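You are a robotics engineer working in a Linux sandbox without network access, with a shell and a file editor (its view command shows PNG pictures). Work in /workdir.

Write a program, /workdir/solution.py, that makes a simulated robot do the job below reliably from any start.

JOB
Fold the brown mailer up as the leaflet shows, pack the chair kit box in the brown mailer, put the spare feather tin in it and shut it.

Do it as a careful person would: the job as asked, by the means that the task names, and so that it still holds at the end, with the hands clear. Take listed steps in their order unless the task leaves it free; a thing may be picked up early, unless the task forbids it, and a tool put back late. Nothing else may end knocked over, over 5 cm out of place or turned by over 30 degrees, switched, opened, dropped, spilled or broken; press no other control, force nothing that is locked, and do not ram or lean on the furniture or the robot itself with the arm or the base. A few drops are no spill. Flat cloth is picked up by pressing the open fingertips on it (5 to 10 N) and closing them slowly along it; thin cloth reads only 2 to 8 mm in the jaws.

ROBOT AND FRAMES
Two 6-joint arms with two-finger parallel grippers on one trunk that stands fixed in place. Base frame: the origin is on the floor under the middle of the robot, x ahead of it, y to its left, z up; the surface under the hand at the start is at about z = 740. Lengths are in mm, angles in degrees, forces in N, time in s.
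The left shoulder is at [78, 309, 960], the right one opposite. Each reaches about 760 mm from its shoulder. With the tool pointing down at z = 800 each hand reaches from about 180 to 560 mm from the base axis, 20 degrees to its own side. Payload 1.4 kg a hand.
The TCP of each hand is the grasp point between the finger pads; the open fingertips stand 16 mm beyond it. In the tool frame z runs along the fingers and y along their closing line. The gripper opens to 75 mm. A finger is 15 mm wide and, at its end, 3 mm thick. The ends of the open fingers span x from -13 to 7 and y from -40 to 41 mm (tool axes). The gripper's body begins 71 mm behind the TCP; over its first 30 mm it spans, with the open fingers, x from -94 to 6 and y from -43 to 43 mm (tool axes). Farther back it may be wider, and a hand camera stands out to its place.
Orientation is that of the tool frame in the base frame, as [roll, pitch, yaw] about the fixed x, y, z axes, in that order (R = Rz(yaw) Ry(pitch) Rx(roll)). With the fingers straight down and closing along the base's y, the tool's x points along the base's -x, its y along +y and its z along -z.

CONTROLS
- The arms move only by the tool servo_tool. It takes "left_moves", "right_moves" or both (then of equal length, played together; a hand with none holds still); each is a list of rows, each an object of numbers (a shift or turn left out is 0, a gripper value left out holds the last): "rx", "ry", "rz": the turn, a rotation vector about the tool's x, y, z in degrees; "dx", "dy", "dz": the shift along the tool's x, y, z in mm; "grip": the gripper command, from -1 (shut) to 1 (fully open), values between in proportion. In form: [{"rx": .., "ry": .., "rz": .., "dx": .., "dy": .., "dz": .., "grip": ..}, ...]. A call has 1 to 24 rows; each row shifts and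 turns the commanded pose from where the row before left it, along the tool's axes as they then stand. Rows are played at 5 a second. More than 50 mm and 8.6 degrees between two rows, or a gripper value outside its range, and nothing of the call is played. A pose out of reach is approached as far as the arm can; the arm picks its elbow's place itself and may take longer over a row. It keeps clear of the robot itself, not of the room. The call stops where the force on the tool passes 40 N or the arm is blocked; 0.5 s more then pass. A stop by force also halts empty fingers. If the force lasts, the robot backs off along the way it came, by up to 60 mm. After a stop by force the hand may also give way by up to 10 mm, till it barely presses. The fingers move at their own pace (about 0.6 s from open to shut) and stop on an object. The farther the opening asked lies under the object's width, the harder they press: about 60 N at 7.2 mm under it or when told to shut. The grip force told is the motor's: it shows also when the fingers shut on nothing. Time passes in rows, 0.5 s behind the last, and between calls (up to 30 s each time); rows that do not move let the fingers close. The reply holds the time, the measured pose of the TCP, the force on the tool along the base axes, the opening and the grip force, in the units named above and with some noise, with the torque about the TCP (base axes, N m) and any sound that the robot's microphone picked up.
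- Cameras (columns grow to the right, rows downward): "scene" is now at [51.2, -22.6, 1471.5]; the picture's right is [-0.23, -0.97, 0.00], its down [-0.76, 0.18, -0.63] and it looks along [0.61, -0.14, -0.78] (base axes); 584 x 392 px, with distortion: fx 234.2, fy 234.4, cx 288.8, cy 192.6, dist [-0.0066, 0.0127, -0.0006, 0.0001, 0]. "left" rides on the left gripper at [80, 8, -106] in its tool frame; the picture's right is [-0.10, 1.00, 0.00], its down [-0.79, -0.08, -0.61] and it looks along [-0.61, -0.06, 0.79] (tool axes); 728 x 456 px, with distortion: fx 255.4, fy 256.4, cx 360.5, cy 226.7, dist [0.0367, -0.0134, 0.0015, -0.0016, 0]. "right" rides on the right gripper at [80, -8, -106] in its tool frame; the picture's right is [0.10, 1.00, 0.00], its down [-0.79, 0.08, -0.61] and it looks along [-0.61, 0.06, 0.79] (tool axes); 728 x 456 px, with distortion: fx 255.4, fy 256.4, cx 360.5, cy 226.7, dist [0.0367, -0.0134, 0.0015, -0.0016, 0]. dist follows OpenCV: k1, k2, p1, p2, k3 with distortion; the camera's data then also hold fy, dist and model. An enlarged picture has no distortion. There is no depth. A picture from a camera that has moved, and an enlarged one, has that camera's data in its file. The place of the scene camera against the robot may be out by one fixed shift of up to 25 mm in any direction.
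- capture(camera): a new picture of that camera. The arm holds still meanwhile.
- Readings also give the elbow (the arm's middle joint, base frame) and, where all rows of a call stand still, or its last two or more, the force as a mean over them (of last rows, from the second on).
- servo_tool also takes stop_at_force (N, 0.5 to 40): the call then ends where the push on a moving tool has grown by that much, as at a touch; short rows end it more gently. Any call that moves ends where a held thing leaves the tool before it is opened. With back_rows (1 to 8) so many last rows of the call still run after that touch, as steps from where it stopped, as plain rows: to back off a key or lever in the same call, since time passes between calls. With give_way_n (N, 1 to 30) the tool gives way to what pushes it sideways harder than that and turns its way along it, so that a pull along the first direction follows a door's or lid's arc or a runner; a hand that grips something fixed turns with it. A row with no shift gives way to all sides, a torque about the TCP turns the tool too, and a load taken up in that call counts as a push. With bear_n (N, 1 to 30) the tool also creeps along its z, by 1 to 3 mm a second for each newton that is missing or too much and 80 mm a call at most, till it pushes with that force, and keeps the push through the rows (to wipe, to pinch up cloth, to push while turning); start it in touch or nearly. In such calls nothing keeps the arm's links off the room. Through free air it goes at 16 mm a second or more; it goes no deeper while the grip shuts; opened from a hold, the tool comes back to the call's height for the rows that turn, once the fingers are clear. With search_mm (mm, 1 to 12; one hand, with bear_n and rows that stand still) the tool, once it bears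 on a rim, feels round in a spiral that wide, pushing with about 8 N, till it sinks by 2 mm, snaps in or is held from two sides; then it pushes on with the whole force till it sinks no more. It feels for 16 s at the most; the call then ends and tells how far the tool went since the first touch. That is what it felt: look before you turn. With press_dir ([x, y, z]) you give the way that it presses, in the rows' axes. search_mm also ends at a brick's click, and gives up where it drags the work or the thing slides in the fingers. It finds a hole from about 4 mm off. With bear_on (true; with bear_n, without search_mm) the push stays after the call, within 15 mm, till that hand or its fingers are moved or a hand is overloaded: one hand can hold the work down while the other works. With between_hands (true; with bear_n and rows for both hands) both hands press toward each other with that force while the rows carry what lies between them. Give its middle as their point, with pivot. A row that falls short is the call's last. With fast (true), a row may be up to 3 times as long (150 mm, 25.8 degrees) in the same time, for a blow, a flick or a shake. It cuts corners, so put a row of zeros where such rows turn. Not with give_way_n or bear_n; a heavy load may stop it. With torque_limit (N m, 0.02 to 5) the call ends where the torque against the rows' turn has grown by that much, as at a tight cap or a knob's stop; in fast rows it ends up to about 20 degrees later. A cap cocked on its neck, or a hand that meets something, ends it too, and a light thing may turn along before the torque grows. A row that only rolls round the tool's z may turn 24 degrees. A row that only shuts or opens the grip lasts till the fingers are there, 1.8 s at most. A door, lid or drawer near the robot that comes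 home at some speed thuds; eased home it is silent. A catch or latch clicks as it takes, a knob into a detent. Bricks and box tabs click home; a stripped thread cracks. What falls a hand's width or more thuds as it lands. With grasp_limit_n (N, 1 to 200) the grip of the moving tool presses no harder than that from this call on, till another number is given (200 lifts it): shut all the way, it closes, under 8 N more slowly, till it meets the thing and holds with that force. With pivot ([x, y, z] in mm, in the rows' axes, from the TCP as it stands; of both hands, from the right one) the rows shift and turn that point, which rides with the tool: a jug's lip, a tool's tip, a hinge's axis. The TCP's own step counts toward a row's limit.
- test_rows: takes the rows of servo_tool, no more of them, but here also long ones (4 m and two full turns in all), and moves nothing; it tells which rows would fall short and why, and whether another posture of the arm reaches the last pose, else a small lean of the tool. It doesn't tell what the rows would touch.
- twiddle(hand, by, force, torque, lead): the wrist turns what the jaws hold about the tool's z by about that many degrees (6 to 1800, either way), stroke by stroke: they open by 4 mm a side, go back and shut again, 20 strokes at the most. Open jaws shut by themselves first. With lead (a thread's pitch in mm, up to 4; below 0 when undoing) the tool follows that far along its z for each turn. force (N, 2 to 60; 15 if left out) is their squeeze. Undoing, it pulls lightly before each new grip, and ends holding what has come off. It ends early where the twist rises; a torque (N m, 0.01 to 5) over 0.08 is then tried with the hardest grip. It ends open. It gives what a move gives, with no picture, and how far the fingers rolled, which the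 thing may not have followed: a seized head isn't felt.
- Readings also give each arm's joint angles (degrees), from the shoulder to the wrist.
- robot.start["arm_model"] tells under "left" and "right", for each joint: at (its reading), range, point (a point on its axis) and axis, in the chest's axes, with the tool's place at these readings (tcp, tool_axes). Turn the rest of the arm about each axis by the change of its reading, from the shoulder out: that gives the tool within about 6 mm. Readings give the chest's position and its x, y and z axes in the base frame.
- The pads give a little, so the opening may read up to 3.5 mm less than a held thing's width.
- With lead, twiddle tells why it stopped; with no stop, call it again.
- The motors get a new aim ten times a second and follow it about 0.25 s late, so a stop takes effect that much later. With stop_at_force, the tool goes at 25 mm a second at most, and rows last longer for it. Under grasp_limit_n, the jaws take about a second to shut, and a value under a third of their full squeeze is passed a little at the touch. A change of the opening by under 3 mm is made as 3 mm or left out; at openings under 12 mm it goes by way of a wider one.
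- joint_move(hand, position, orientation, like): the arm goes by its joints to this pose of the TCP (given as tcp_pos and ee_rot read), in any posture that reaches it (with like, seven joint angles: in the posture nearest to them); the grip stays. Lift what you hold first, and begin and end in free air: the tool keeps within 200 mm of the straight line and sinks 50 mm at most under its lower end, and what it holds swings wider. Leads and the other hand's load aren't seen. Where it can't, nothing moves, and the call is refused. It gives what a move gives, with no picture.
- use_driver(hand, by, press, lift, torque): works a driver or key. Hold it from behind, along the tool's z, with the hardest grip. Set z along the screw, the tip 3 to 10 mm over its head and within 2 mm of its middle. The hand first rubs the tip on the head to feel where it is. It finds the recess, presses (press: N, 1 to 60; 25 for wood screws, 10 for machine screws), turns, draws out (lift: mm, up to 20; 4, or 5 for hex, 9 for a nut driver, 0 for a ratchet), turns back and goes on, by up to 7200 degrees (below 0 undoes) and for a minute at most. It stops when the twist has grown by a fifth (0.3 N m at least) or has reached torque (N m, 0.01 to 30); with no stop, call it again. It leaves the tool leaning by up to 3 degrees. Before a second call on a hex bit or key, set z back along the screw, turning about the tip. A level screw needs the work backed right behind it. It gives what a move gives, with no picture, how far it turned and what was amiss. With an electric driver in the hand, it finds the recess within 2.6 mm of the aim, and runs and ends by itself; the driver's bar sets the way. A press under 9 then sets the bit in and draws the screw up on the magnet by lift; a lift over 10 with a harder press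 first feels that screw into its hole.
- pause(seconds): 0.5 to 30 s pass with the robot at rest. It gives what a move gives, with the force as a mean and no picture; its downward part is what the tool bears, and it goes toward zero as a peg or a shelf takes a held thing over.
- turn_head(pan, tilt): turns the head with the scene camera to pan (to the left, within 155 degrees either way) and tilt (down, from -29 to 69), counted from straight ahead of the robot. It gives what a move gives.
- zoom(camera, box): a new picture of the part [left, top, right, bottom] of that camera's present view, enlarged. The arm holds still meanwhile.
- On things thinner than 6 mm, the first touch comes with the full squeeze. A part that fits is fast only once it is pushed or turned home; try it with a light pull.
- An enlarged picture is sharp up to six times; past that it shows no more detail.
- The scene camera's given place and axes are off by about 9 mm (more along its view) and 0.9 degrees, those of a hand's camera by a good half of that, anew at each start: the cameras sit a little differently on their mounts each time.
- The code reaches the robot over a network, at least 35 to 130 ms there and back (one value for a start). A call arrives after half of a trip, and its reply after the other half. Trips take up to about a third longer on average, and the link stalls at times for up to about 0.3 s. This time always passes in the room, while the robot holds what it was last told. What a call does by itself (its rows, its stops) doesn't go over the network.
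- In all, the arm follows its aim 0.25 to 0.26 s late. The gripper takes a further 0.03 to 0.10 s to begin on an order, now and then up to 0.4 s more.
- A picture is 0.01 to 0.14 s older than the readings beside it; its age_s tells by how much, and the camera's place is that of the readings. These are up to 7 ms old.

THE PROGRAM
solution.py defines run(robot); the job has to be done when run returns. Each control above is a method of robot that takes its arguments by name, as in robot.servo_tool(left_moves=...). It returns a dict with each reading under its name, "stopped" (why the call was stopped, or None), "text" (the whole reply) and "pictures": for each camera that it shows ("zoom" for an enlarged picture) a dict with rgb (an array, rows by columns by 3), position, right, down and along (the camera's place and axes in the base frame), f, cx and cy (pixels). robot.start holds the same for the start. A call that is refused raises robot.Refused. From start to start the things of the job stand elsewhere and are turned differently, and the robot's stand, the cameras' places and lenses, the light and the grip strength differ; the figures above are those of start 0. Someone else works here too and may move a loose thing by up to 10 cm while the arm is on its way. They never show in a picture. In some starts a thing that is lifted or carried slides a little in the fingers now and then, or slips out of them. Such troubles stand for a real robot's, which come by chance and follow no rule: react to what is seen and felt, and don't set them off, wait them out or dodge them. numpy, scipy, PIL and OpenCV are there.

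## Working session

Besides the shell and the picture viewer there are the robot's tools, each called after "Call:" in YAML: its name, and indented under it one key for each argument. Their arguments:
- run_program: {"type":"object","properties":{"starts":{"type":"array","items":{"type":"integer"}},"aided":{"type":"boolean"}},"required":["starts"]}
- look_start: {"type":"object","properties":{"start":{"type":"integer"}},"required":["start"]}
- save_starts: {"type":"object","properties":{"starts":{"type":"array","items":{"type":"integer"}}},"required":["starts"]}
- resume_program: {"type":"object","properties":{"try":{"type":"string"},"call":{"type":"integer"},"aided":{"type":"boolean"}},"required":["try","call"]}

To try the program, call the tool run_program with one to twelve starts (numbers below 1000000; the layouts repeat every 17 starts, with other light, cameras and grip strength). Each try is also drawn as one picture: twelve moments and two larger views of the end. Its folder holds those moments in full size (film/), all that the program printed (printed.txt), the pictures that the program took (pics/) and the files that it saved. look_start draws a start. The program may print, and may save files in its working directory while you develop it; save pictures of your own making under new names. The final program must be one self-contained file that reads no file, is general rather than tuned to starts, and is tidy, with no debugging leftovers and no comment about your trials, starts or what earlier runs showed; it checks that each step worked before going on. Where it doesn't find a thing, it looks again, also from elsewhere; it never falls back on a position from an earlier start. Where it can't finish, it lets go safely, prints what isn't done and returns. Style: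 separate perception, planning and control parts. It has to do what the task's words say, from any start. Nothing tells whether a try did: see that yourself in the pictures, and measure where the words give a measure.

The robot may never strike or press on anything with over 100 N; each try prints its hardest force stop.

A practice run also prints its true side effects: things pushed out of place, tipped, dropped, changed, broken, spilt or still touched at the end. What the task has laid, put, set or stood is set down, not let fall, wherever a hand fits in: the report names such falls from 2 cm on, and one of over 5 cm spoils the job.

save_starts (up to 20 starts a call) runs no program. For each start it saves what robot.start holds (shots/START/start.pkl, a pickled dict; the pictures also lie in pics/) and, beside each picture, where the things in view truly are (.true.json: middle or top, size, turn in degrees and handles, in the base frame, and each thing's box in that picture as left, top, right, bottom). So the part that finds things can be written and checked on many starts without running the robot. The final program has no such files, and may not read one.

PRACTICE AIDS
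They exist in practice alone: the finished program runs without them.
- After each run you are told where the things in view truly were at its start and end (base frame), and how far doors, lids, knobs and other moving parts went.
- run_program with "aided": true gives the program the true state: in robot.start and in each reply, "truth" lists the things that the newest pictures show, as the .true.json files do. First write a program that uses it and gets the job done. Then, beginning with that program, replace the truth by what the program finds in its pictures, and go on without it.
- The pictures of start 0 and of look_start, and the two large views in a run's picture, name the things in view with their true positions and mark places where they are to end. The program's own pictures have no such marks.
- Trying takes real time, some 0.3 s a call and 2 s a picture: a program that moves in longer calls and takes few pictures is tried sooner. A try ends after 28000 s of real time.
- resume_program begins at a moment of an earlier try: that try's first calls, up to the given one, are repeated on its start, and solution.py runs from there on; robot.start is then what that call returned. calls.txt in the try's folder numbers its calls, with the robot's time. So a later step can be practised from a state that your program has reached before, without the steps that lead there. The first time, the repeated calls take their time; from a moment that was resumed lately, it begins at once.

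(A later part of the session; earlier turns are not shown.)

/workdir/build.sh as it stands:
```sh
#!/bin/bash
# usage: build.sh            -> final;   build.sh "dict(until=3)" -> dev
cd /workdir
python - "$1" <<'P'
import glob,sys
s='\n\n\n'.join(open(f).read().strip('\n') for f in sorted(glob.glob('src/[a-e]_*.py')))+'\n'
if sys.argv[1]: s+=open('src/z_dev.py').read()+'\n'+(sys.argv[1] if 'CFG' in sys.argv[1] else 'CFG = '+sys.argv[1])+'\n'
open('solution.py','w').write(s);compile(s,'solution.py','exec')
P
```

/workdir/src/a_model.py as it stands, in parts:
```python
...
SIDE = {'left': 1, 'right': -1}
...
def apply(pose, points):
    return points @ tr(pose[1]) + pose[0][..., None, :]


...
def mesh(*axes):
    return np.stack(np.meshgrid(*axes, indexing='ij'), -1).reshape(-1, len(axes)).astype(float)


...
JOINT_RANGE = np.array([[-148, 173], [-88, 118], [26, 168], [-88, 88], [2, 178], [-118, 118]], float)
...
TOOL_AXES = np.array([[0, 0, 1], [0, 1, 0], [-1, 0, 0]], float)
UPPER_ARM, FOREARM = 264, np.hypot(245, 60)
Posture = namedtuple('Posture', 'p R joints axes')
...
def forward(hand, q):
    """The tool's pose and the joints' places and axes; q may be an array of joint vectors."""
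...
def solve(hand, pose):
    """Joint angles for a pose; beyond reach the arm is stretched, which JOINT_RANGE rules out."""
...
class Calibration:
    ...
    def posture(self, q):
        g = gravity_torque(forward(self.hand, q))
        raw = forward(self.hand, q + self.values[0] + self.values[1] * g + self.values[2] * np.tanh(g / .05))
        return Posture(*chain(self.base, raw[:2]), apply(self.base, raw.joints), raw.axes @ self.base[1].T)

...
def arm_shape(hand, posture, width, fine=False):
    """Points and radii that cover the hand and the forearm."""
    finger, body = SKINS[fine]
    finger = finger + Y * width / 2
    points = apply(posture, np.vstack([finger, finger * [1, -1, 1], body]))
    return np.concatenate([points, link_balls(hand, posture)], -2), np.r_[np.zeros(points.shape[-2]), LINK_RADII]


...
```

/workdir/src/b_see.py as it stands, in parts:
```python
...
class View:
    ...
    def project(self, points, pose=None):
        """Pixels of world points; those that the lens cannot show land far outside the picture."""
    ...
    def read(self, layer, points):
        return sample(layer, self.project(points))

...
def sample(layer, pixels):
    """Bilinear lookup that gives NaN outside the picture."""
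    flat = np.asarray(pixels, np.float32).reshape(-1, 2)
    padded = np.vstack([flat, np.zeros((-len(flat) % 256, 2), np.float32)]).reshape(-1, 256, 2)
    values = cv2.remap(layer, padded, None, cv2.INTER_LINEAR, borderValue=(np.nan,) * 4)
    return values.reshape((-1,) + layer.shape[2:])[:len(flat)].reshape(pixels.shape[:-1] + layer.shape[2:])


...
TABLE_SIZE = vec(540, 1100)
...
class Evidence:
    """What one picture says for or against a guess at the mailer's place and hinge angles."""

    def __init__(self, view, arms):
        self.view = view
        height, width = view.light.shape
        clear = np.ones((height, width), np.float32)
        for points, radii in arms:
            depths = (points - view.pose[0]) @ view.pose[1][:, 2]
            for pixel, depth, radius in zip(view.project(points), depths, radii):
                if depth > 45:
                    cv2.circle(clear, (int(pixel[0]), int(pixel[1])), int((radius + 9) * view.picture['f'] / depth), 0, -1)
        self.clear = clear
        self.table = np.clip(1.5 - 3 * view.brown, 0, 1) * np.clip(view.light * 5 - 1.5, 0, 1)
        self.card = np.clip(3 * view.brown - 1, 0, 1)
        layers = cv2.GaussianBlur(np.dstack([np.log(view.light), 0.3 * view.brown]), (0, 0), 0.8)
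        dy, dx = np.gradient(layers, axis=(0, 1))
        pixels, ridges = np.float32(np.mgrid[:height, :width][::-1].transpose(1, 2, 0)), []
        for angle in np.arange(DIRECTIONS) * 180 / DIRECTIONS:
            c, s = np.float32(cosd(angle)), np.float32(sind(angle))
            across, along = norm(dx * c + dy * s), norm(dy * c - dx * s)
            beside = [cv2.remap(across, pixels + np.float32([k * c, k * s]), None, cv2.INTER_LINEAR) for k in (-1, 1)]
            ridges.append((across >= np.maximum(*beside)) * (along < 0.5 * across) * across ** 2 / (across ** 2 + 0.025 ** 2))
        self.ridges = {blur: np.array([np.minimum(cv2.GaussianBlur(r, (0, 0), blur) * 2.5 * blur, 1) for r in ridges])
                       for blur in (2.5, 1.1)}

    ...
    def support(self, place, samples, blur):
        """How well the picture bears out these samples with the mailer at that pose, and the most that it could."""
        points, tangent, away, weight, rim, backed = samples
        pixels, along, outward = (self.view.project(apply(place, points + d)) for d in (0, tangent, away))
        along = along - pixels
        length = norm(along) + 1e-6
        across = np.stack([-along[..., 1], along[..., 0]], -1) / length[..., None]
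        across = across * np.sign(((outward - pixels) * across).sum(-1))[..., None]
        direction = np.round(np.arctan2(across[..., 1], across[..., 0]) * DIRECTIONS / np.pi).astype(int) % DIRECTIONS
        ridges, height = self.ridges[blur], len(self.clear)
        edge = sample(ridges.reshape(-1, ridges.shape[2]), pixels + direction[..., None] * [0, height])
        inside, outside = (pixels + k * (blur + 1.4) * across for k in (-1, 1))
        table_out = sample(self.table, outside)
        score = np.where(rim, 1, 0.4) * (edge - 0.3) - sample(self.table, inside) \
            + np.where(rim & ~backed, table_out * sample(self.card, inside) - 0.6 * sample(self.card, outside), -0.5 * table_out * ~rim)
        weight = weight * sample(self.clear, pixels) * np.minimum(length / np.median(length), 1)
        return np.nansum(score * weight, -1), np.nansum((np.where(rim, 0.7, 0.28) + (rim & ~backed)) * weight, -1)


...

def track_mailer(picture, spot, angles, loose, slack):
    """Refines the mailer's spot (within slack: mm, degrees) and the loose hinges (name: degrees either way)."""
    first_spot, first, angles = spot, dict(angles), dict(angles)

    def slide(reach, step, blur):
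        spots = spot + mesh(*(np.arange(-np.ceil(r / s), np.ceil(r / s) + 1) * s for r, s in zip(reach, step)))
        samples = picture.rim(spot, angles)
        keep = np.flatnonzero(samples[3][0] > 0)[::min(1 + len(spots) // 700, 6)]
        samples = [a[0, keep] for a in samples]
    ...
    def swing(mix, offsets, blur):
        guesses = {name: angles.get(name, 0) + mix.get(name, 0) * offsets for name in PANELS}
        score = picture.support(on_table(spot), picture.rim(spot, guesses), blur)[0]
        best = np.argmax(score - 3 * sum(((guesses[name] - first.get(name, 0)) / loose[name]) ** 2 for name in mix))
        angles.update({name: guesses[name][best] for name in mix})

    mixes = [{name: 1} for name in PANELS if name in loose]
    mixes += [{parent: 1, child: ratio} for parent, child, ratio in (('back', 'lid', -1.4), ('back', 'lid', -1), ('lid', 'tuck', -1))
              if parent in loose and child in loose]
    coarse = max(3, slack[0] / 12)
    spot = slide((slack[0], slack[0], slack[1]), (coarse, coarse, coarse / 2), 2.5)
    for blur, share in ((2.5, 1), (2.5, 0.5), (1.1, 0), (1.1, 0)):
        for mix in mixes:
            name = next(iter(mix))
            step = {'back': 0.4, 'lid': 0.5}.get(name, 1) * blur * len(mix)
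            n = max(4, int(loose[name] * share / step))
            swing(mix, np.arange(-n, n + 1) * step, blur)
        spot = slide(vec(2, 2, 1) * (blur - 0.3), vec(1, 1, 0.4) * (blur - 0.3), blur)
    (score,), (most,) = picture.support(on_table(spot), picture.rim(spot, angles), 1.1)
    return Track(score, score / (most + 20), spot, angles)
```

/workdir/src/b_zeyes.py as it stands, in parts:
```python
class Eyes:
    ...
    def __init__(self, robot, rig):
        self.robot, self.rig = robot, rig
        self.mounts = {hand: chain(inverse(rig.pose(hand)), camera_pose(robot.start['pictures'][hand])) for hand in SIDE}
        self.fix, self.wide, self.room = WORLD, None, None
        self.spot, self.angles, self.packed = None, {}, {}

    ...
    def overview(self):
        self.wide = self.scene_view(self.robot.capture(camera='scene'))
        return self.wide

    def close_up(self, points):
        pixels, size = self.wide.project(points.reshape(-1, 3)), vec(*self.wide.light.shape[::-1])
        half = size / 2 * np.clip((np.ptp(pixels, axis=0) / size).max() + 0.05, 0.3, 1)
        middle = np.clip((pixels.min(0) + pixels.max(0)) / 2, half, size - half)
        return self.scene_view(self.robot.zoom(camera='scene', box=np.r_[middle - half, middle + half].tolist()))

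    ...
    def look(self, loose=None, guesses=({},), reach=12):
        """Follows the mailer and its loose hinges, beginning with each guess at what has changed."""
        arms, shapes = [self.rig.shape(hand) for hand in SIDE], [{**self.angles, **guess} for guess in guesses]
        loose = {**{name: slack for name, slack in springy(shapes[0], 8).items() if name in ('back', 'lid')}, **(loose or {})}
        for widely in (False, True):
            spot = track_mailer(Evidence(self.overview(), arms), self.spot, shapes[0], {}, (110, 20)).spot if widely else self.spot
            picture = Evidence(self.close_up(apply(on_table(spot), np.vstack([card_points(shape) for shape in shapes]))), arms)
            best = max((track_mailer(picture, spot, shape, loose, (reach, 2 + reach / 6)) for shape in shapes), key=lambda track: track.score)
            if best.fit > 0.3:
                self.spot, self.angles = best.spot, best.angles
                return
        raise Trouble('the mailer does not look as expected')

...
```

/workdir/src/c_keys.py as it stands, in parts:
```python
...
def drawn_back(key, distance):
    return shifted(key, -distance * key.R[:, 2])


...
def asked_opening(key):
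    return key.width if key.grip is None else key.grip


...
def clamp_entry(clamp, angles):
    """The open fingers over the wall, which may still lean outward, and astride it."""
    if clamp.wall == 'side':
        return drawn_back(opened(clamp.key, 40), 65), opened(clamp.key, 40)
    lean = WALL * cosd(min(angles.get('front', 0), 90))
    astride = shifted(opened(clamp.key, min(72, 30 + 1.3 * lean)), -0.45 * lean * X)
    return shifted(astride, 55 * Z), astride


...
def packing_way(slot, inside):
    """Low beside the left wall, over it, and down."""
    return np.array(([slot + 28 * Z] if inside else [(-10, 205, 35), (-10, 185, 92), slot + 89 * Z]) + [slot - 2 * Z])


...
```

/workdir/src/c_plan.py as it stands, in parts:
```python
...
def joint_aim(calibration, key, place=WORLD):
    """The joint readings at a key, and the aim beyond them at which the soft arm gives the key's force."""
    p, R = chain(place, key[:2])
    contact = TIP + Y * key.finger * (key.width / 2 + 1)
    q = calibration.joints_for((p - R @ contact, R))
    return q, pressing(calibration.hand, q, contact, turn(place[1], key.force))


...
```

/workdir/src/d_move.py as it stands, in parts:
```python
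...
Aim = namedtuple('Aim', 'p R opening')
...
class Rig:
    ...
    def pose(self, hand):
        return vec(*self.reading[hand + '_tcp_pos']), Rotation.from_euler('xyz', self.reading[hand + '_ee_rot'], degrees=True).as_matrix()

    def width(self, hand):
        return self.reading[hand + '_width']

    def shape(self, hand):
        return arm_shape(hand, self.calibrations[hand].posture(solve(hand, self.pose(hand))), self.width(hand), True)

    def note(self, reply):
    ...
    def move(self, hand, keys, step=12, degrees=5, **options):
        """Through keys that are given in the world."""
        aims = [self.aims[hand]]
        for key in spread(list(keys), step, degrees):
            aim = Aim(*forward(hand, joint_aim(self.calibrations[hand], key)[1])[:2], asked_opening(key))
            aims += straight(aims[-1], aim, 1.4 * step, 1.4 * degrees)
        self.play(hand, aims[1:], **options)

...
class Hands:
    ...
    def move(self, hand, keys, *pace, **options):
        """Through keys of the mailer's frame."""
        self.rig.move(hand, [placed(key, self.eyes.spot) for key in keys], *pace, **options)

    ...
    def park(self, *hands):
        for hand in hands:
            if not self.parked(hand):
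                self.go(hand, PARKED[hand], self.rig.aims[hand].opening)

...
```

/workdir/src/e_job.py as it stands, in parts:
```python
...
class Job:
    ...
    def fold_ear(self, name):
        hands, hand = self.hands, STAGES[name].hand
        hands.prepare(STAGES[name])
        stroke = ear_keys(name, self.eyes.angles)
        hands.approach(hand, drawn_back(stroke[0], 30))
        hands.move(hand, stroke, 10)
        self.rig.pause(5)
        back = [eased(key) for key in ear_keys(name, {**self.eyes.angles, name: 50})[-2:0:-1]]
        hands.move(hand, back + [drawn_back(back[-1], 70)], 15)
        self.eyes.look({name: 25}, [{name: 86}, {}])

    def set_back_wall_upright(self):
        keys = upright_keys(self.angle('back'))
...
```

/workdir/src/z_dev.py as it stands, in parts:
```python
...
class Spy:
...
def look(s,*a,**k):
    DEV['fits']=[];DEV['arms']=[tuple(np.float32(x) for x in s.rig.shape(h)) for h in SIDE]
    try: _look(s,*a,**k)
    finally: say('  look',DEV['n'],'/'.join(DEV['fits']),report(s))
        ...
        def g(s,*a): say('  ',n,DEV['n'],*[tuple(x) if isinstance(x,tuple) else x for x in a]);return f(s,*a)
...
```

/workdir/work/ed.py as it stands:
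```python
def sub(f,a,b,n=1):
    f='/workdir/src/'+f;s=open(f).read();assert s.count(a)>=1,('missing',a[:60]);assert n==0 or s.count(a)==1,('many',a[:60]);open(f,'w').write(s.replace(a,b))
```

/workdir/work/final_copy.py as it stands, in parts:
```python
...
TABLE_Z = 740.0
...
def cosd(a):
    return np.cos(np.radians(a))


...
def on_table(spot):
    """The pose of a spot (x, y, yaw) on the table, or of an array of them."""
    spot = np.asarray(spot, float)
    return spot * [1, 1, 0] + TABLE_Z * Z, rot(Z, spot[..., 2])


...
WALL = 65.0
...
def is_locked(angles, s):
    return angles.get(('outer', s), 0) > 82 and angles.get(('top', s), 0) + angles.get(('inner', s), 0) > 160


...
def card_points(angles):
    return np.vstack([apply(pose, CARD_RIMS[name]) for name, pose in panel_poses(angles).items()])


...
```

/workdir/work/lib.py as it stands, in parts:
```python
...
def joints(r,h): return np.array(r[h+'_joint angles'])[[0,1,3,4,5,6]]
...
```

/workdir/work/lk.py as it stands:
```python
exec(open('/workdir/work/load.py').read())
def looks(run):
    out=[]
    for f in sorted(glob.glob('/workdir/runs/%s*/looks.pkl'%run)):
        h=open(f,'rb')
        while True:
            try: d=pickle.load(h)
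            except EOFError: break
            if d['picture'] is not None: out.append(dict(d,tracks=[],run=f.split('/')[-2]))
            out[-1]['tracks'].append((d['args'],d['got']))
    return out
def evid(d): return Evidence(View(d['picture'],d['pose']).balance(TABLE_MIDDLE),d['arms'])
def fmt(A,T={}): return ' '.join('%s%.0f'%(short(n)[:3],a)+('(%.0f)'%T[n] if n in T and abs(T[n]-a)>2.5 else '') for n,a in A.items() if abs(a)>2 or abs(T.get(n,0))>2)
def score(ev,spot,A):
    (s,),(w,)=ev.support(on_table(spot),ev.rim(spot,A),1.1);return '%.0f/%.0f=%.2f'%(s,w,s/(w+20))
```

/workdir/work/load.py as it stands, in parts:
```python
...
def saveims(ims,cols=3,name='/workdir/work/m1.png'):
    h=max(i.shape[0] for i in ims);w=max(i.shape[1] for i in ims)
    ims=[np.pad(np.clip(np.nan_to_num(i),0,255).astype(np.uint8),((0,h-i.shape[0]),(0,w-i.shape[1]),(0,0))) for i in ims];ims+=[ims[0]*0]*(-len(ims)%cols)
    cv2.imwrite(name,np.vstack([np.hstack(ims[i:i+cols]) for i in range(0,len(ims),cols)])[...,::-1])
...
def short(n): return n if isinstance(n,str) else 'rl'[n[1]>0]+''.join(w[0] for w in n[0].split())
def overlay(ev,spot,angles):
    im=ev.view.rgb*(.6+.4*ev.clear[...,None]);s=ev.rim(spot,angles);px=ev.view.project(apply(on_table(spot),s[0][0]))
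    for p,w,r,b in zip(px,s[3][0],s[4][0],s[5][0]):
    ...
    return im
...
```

View /workdir/work/m1.png

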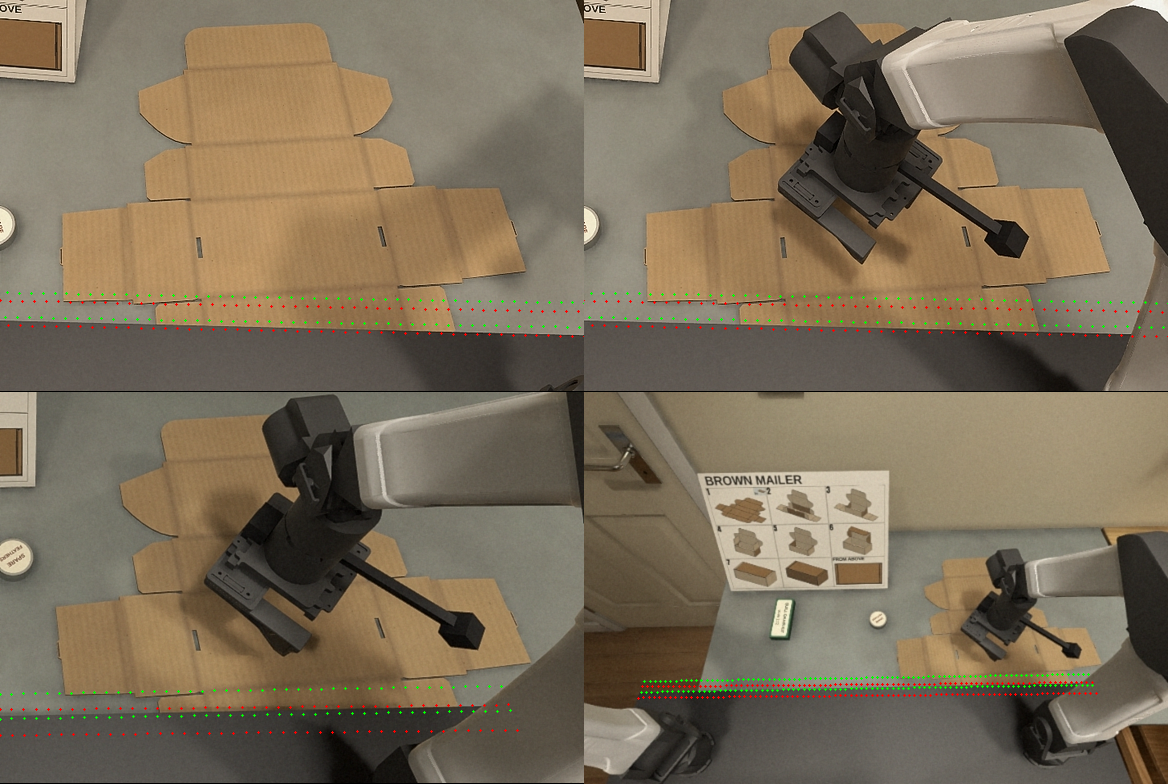

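```bash
cd /workdir/work; cat > t.py <<'E'
exec(open('ed.py').read())
sub('d_move.py','''    def shape(self, hand):
        return arm_shape(hand, self.calibrations[hand].posture(solve(hand, self.pose(hand))), self.width(hand), True)
''','''    def posture(self, hand):
        return self.calibrations[hand].posture(solve(hand, self.pose(hand)))

    def shape(self, hand):
        return arm_shape(hand, self.posture(hand), self.width(hand), True)

    def in_sight(self):
        """Points and radii that cover what the scene camera sees of the robot."""
        upper_arms = [(np.linspace(*self.posture(hand).joints[1:3], 9), np.full(9, 40)) for hand in SIDE]
        return [*map(self.shape, SIDE), *upper_arms, (apply(self.calibrations['right'].base, PLATE), np.full(len(PLATE), 8))]
''')
sub('a_model.py','''UPPER_ARM, FOREARM =''','''PLATE = mesh(range(60, 161, 20), range(-420, 421, 20), [856])
UPPER_ARM, FOREARM =''')
sub('b_zeyes.py','''arms, shapes = [self.rig.shape(hand) for hand in SIDE], [{''','''arms, shapes = self.rig.in_sight(), [{''')
sub('z_dev.py','''[tuple(np.float32(x) for x in s.rig.shape(h)) for h in SIDE]''','''[tuple(np.float32(x) for x in a) for a in s.rig.in_sight()]''')
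sub('c_keys.py','''[(-10, 205, 35), (-10, 185, 92), slot + 89 * Z]''','''[(10, 190, 35), (5, 175, 92), slot + 89 * Z]''')
sub('d_move.py','''            aim = Aim(*forward(hand, joint_aim(self.calibrations[hand], key)[1])[:2], asked_opening(key))
''','''            q = np.clip(joint_aim(self.calibrations[hand], key)[1], *JOINT_RANGE.T)
            aim = Aim(*forward(hand, q)[:2], asked_opening(key))
''')
sub('b_see.py','''        best = np.argmax(score - 3 * sum(((guesses[name] - first.get(name, 0)) / loose[name]) ** 2 for name in mix))
''','''        score = score - 3 * sum(((guesses[name] - first.get(name, 0)) / loose[name]) ** 2 for name in mix)
        best = np.argmax(np.where(np.minimum(guesses['front'], guesses['back']) < -3, -np.inf, score))
''')
sub('e_job.py','''        hands.move(hand, back + [drawn_back(back[-1], 70)], 15)
        self.eyes.look({name: 25}, [{name: 86}, {}])''','''        hands.move(hand, back + [drawn_back(back[-1], 70)], 15)
        self.eyes.angles[name] = 86
        hands.park(hand)
        self.eyes.look({name: 25}, [{}, {name: 45}, {name: 0}])''')
E
python t.py; grep -n "JOINT_RANGE" ../src/*.py | head; grep -n "out of reach" ../runs/103_start18/dev.txt
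```

```text
../src/a_model.py:127:JOINT_RANGE = np.array([[-148, 173], [-88, 118], [26, 168], [-88, 88], [2, 178], [-118, 118]], float)
../src/a_model.py:158:    """Joint angles for a pose; beyond reach the arm is stretched, which JOINT_RANGE rules out."""
../src/a_model.py:177:    return np.minimum(q - JOINT_RANGE[:, 0], JOINT_RANGE[:, 1] - q).min(-1)
../src/c_plan.py:231:            via = np.clip(via, JOINT_RANGE[:, 0] + 3, JOINT_RANGE[:, 1] - 3)
../src/d_move.py:77:            q = np.clip(joint_aim(self.calibrations[hand], key)[1], *JOINT_RANGE.T)
222: >> 225 right hand out of reach, approached as far as the arm can: row 9 (row 9: joint 4 at its end (1 is at the shoulder); short by 6.0 mm and 0.0 degrees)
```

```bash
cd /workdir/work; cat > t.py <<'E'
exec(open('ed.py').read())
sub('b_see.py','''    def __init__(self, view, arms):
        self.view = view
        height, width = view.light.shape
        clear = np.ones((height, width), np.float32)
        for points, radii in arms:
            depths = (points - view.pose[0]) @ view.pose[1][:, 2]
            for pixel, depth, radius in zip(view.project(points), depths, radii):
                if depth > 45:
                    cv2.circle(clear, (int(pixel[0]), int(pixel[1])), int((radius + 9) * view.picture['f'] / depth), 0, -1)
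        self.clear = clear
        self.table = np.clip(1.5 - 3 * view.brown, 0, 1) * np.clip(view.light * 5 - 1.5, 0, 1)
        self.card = np.clip(3 * view.brown - 1, 0, 1)
''','''    def __init__(self, view, hiding, table_corner):
        height, width = view.light.shape
        self.view, self.clear = view, np.ones((height, width), np.float32)
        for points, radii in hiding:
            depths = (points - view.pose[0]) @ view.pose[1][:, 2]
            for pixel, depth, radius in zip(view.project(points), depths, radii):
                if depth > 45:
                    cv2.circle(self.clear, (int(pixel[0]), int(pixel[1])), int((radius + 9) * view.picture['f'] / depth), 0, -1)
        self.table = np.clip(1.5 - 3 * view.brown, 0, 1) * np.clip(view.light * 5 - 1.5, 0, 1)
        self.card = np.clip(3 * view.brown - 1, 0, 1)
        # The floor is as brown as the card, so only brown that lies over the table counts against an outline.
        top = view.project(mesh(*zip(table_corner + 10, table_corner + TABLE_SIZE - 10), [TABLE_Z])[[0, 1, 3, 2]])
        self.stray_card = self.card * cv2.fillPoly(np.zeros((height, width), np.uint8), [top.astype(np.int32)], 1)
''')
sub('b_see.py','''0.6 * sample(self.card, outside)''','''0.6 * sample(self.stray_card, outside)''')
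sub('b_zeyes.py','''        arms, shapes = self.rig.in_sight(), [{**self.angles, **guess} for guess in guesses]
''','''        evidence = partial(Evidence, hiding=self.rig.in_sight(), table_corner=self.room.table)
        shapes = [{**self.angles, **guess} for guess in guesses]
''')
sub('b_zeyes.py','''Evidence(self.overview(), arms)''','''evidence(self.overview())''')
sub('b_zeyes.py','''Evidence(self.close_up(apply(on_table(spot), np.vstack([card_points(shape) for shape in shapes]))), arms)''','''evidence(self.close_up(apply(on_table(spot), np.vstack([card_points(shape) for shape in shapes]))))''')
sub('c_keys.py','''    lean = WALL * cosd(min(angles.get('front', 0), 90))
''','''    lean = 0 if is_locked(angles, -1) else np.clip(WALL * cosd(angles.get('front', 0) - 10), 0, 40)
''')
E
python t.py
sed -i "s|^def evid(d).*|def evid(d): return Evidence(View(d['picture'],d['pose']).balance(TABLE_MIDDLE),d['arms'],state(d['run'])[0]['room'][0])|" lk.py
cat > t2.py <<'E'
exec(open('lk.py').read())
for d in looks('103_start17')+looks('103_start18'):
    if not d['ta']: continue
    ev=evid(d);old=max((g for a,g in d['tracks']),key=lambda g:g[0])
    new=max((track_mailer(ev,*a) for a,g in d['tracks']),key=lambda g:g[0])
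    def err(g): return ' '.join('%s%.0f(%.0f)'%(short(n),g[3].get(n,0),t) for n,t in d['ta'].items() if abs(g[3].get(n,0)-t)>4)
    print(d['run'][-2:],d['n'],'%.2f'%old[1],err(old),'| %.2f'%new[1],err(new))
E
timeout 500 python t2.py
```

```text
17 35 0.68  | 0.71 
17 68 0.67  | 0.70 
17 70 0.65  | 0.68 
17 74 0.67 front-47(0) | 0.70 
17 76 0.69  | 0.71 
17 79 0.68  | 0.69 
17 95 0.65  | 0.66 
17 97 0.64  | 0.66 
17 102 0.63  | 0.64 
17 104 0.64  | 0.65 
17 109 0.61  | 0.62 
17 111 0.63  | 0.63 
17 116 0.63  | 0.63 
17 118 0.63  | 0.63 
17 124 0.65  | 0.65 
17 126 0.64  | 0.64 
17 137 0.66  | 0.66 
17 140 0.58  | 0.58 
17 144 0.63  | 0.63 
17 146 0.54  | 0.59 
17 153 0.45 front68(72) back9(2) | 0.49 back9(2)
17 161 0.33  | 0.39 
17 172 0.55  | 0.55 
17 175 0.45 front70(57) lid7(0) | 0.51 front70(57) lid7(0)
17 179 0.54 lid6(0) | 0.55 lid6(0)
17 184 0.54  | 0.56 
17 187 0.50 lid6(0) | 0.53 lid6(0)
17 192 0.47  | 0.50 
17 195 0.57 lid5(0) | 0.57 lid5(0)
17 200 0.54 lid6(0) | 0.54 lid6(0)
17 205 0.53 lid6(0) | 0.53 lid6(0)
17 215 0.49 lid5(0) | 0.49 lid5(0)
17 219 0.53  | 0.53 
17 222 0.53  | 0.53 
17 226 0.52  | 0.53 
17 231 0.47 lfe-2(85) | 0.47 lfe-2(85)
17 238 0.49  | 0.49 
17 245 0.50  | 0.50 
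17 248 0.55  | 0.55 
17 254 0.53  | 0.53 
17 265 0.42 li101(96) | 0.42 li101(96)
17 274 0.46  | 0.46 
17 277 0.54  | 0.54 
17 279 0.53  | 0.53 
17 282 0.56  | 0.56 
17 284 0.56  | 0.56 
17 285 0.56  | 0.56 
17 287 0.57  | 0.57 
17 288 0.57  | 0.57 
18 34 0.71  | 0.72 
18 61 0.70  | 0.72 
18 63 0.58  | 0.62 
18 74 0.61  | 0.64 
18 77 0.72  | 0.74 
18 80 0.61  | 0.64 
18 96 0.60  | 0.62 
18 98 0.59  | 0.61 
18 101 0.65  | 0.67 
18 103 0.70  | 0.71 
18 106 0.58  | 0.61 
18 110 0.58  | 0.61 
18 112 0.58  | 0.61 
18 116 0.57  | 0.60 
18 118 0.57  | 0.60 
18 122 -0.47 front89(62) | -0.77 front111(62)
18 123 0.17 front48(62) | 0.18 front48(62)
18 124 0.59  | 0.59 
18 127 0.64  | 0.64 
18 130 0.55  | 0.55 
18 134 0.63  | 0.63 
18 136 0.62  | 0.63 
18 138 0.63  | 0.63 
18 141 0.63  | 0.63 
18 144 0.57  | 0.57 
18 148 0.64  | 0.64 
18 154 0.23 front54(62) | 0.23 front54(62)
18 155 0.27  | 0.27 
18 156 0.49 front57(62) back9(2) | 0.49 front57(62) back9(2)
18 164 0.50  | 0.50 
18 175 0.61 rw5(0) | 0.61 rw5(0)
18 178 0.57 lid7(0) back89(94) rw5(0) | 0.57 lid7(0) back89(94) rw5(0)
18 182 0.55 back82(86) lid7(0) rw5(0) | 0.55 back82(86) lid7(0) rw5(0)
18 186 0.57 rw5(0) | 0.57 rw5(0)
18 197 0.56 rw5(0) | 0.56 rw5(0)
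18 201 0.56 lw6(0) lid7(0) rw5(0) | 0.56 lw6(0) lid7(0) rw5(0)
18 205 0.58 back78(82) lw6(0) lid7(0) | 0.58 back78(82) lw6(0) lid7(0)
18 210 0.56 rw5(0) back78(82) | 0.56 rw5(0) back78(82)
18 213 0.57 back78(82) lw6(0) lid7(0) | 0.57 back78(82) lw6(0) lid7(0)
18 218 0.55 rw5(0) | 0.55 rw5(0)
18 221 0.59 lw6(0) lid5(0) | 0.59 lw6(0) lid5(0)
```

```bash
cd /workdir/work; cat > t2.py <<'E'
exec(open('lk.py').read())
ims=[]
for d in looks('103_start17'):
    if d['n'] in (146,153,161,172,175,179): print(d['n'],d['ta'].get('front'),[round(g[3]['front']) for a,g in d['tracks']],[round(g[0]) for a,g in d['tracks']])
    if d['n']==172:
        ev=evid(d);g=max((track_mailer(ev,*a) for a,g in d['tracks']),key=lambda g:g[0]);print(g[3]['front'])
        for f in range(45,90,4): print(f,score(ev,g[2],{**g[3],'front':f}))
for d in looks('103_start18'):
    if d['n'] in (122,123,154,155): ev=evid(d);print(d['n'],d['ts'],d['tracks'][0][1][2]);ims.append(overlay(ev,d['ts'],d['ta']))
saveims(ims,2)
E
timeout 500 python t2.py; grep -A14 -m1 "look 118" ../runs/103_start18/dev.txt | cut -c1-200; grep -A10 -m1 "look 148" ../runs/103_start18/dev.txt | cut -c1-200
```

```text
146 89.3 [90] [132]
153 71.9 [68] [88]
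161 71.9 [70, 70] [95, 72]
172 None [70, 56, 70] [214, 204, 23]
70.30000000000001
45 201/389=0.49
49 203/390=0.49
53 209/391=0.51
57 222/388=0.54
61 206/387=0.51
65 202/384=0.50
69 211/372=0.54
73 196/409=0.46
77 181/409=0.42
81 181/384=0.45
85 181/385=0.45
89 180/385=0.44
175 57.1 [70] [98]
179 88.1 [90] [147]
122 [ 483.2 -238.8  -65.6] [ 482.8 -217.2  -59.8]
123 [ 483.2 -238.8  -65.6] [ 485.1 -240.6  -65.9]
154 [ 361.4 -128.8    4.4] [ 371.  -131.     2.7]
155 [ 361.4 -128.8    4.4] [ 365.2 -130.5    4.6]
 look 118 0.57:111 [465 -193 -65] e[1 -0.2 -0.4] fr48
 >> 120 stopped in row 5 (right hand): the force on the tool passed its limit at 40 N (the readings are from after the stop); the commanded pose is now the measured one
  120 roll_front_wall r 29 tip [-43 -61 17] lead [-0 0 0] 0.0 F [1 1 1] w 16.5
TROUBLE 120 the right hand was stopped: stopped in row 5 (right hand): the force on the tool passed its limit at 40 N (the readings are from after the stop); the commanded pose is now the measured one
 recover 120
  121 back_off r 10 tip [-4 -61 68] lead [-1 0 11] 2.3 F [-1 -0 -2] w 38.3
 look 124 -0.47:-148/0.17:50/0.59:164 [484 -239 -65] e[0.5 -0.4 0.3] fr63
  125 park r 11 tip [152 -356 239] lead [-3 -4 7] 2.4 F [5 1 2] w 38.3
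  126 park r 1 tip [147 -359 247] lead [2 -1 -2] 0.4 F [-3 -0 -2] w 38.3
 look 127 0.64:235 [484 -239 -65] e[0.5 -0.4 0.3] fr64?
 good 128 kit [485 238 -56] 0.89 e[1.4 -1.7 0.6]
 good 128 tin [434 115 0] 0.84 e[0.5 -1.8 -0 ]
STEP 3 fold the back wall up call 128 t=242.7 real 218 
 take 128 ('right', 'front', 62, 26, 0)
  129 approach r 10 tip [-67 -65 92] lead [2 3 -5] 0.4 F [2 5 1] w 67.3
 look 148 0.64:154 [355 -142 1] e[0.9 -0.4 0.4] fr90
  149 approach r 12 tip [201 -162 50] lead [2 0 -4] 0.6 F [-8 7 3] w 0.9
  150 lever_under_lid l 8 tip [-66 61 95] lead [1 -3 5] 1.1 F [3 -5 -1] w 2.3
  151 lever_under_lid r 11 tip [255 -49 21] lead [3 -0 -5] 0.5 F [-7 1 3] w 0.9
  152 lever_under_lid l 4 tip [-57 48 38] lead [-1 1 -3] 0.8 F [-3 6 1] w 2.3
  153 let_go l 22 tip [-69 51 82] lead [-0 -2 5] 0.7 F [1 -2 -2] w 69.6
 look 156 0.23:46/0.27:52/0.49:103 [364 -130 4] e[3 -1.7 -0.2] fr57(62) ba9(2) li0
  157 press_on l 2 tip [-77 45 144] lead [1 -4 3] 0.6 F [1 -4 -1] w 49.6
  158 press_on l 3 tip [-14 23 50] lead [2 -3 -1] 0.1 F [-1 -0 1] w 49.6
  159 press_on l 14 tip [-14 21 1] lead [-37 69 -75] 15.3 F [0 -0 24] w 49.6
  160 lever_under_lid r 22 tip [82 -62 173] lead [-12 14 -5] 4.4 F [8 -6 0] w 0.9
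```

View /workdir/work/m1.png

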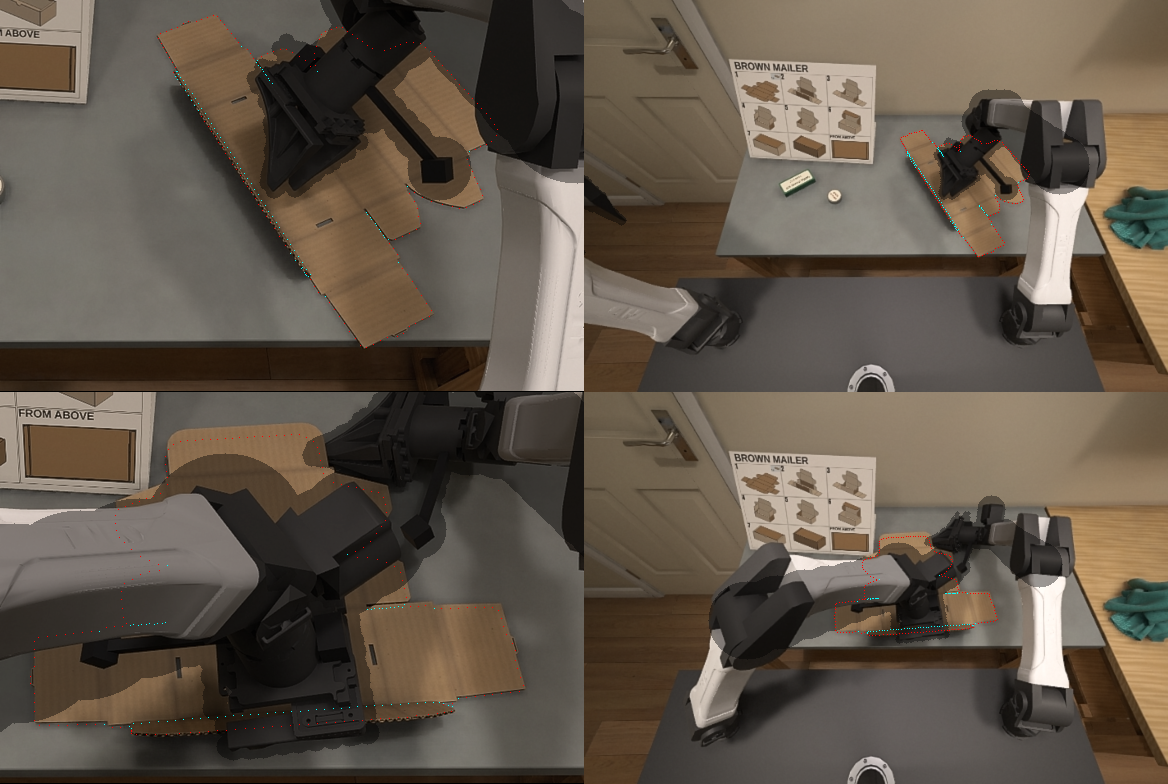

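```bash
cd /workdir/work; cat > t2.py <<'E'
exec(open('lk.py').read())
import inspect
src=open('/workdir/src/b_see.py').read();src=src[src.index('def track_mailer'):]
old="((2.5, 1), (2.5, 0.5), (1.1, 0), (1.1, 0))"
V={'A':old,'B':"((2.5, 1), (1.1, 0.8), (1.1, 0))",'C':"((2.5, 1), (2.5, 0.5), (1.1, 0.8), (1.1, 0))"}
F={}
for k,v in V.items():
    exec(src.replace(old,v).replace('def track_mailer','def f'));F[k]=f
tot={k:[0,0,0,0] for k in V}
for d in [d for r in sys.argv[1:] for d in looks(r)]:
    if not d['ta'] or len(d['tracks'][0][0][2])<=2: continue
    try: ev=evid(d)
    except Exception as e: continue
    line=[];diff=set()
    for k in V:
        t=time.time();g=max((F[k](ev,*a) for a,_ in d['tracks']),key=lambda g:g[0]);tot[k][2]+=time.time()-t
        e={n:g[3].get(n,0)-t for n,t in d['ta'].items() if n in d['tracks'][0][0][2]}
        tot[k][0]+=sum(min(abs(x),15) for x in e.values());tot[k][1]+=sum(abs(x)>7 for x in e.values());tot[k][3]+=g[0]
        s=' '.join('%s%.0f(%.0f)'%(short(n),g[3].get(n,0),d['ta'][n]) for n,x in e.items() if abs(x)>7);diff.add(s);line.append(s)
    if diff!={''}: print(d['run'],d['n'],' | '.join(line))
print({k:np.round(v) for k,v in tot.items()})
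E
export OMP_NUM_THREADS=1; timeout 550 python t2.py 103_start17 103_start18 > o1.txt 2>&1 & timeout 550 python t2.py 101 100 102_start17 102_start18 > o2.txt 2>&1; wait; cat o1.txt o2.txt
```

```text
103_start17 231 lfe-2(85) | lfe-2(85) | lfe-2(85)
103_start18 154 front54(62) | front53(62) | front54(62)
{'A': array([ 223.,    2.,   39., 5418.]), 'B': array([ 225.,    2.,   39., 5407.]), 'C': array([ 223.,    2.,   48., 5421.])}
101_start19 352 rw114(100) |  | 
101_start19 357 rw114(100) | rw114(100) | rw114(100)
100_start19 277 li106(96) | li106(96) | li106(96)
{'A': array([ 126.,    3.,   22., 3737.]), 'B': array([ 108.,    2.,   19., 3752.]), 'C': array([ 110.,    2.,   23., 3745.])}
```

```bash
cd /workdir/work; python - <<'E'
exec(open('ed.py').read())
sub('b_see.py',"((2.5, 1), (2.5, 0.5), (1.1, 0), (1.1, 0))","((2.5, 1), (2.5, 0.5), (1.1, 0.8), (1.1, 0))")
E
cd ..; grep STEP runs/103_start17/dev.txt | tail -4; ./build.sh "dict(fails=2,resume=('103_start17',274))"
```

```text
STEP 10 crease the tuck flap call 265 t=589.6 real 669 
STEP 11 pack the kit call 274 t=613.8 real 704 
STEP 11 pack the kit call 286 t=634.7 real 740 
STEP 11 pack the kit call 289 t=634.7 real 748 
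```

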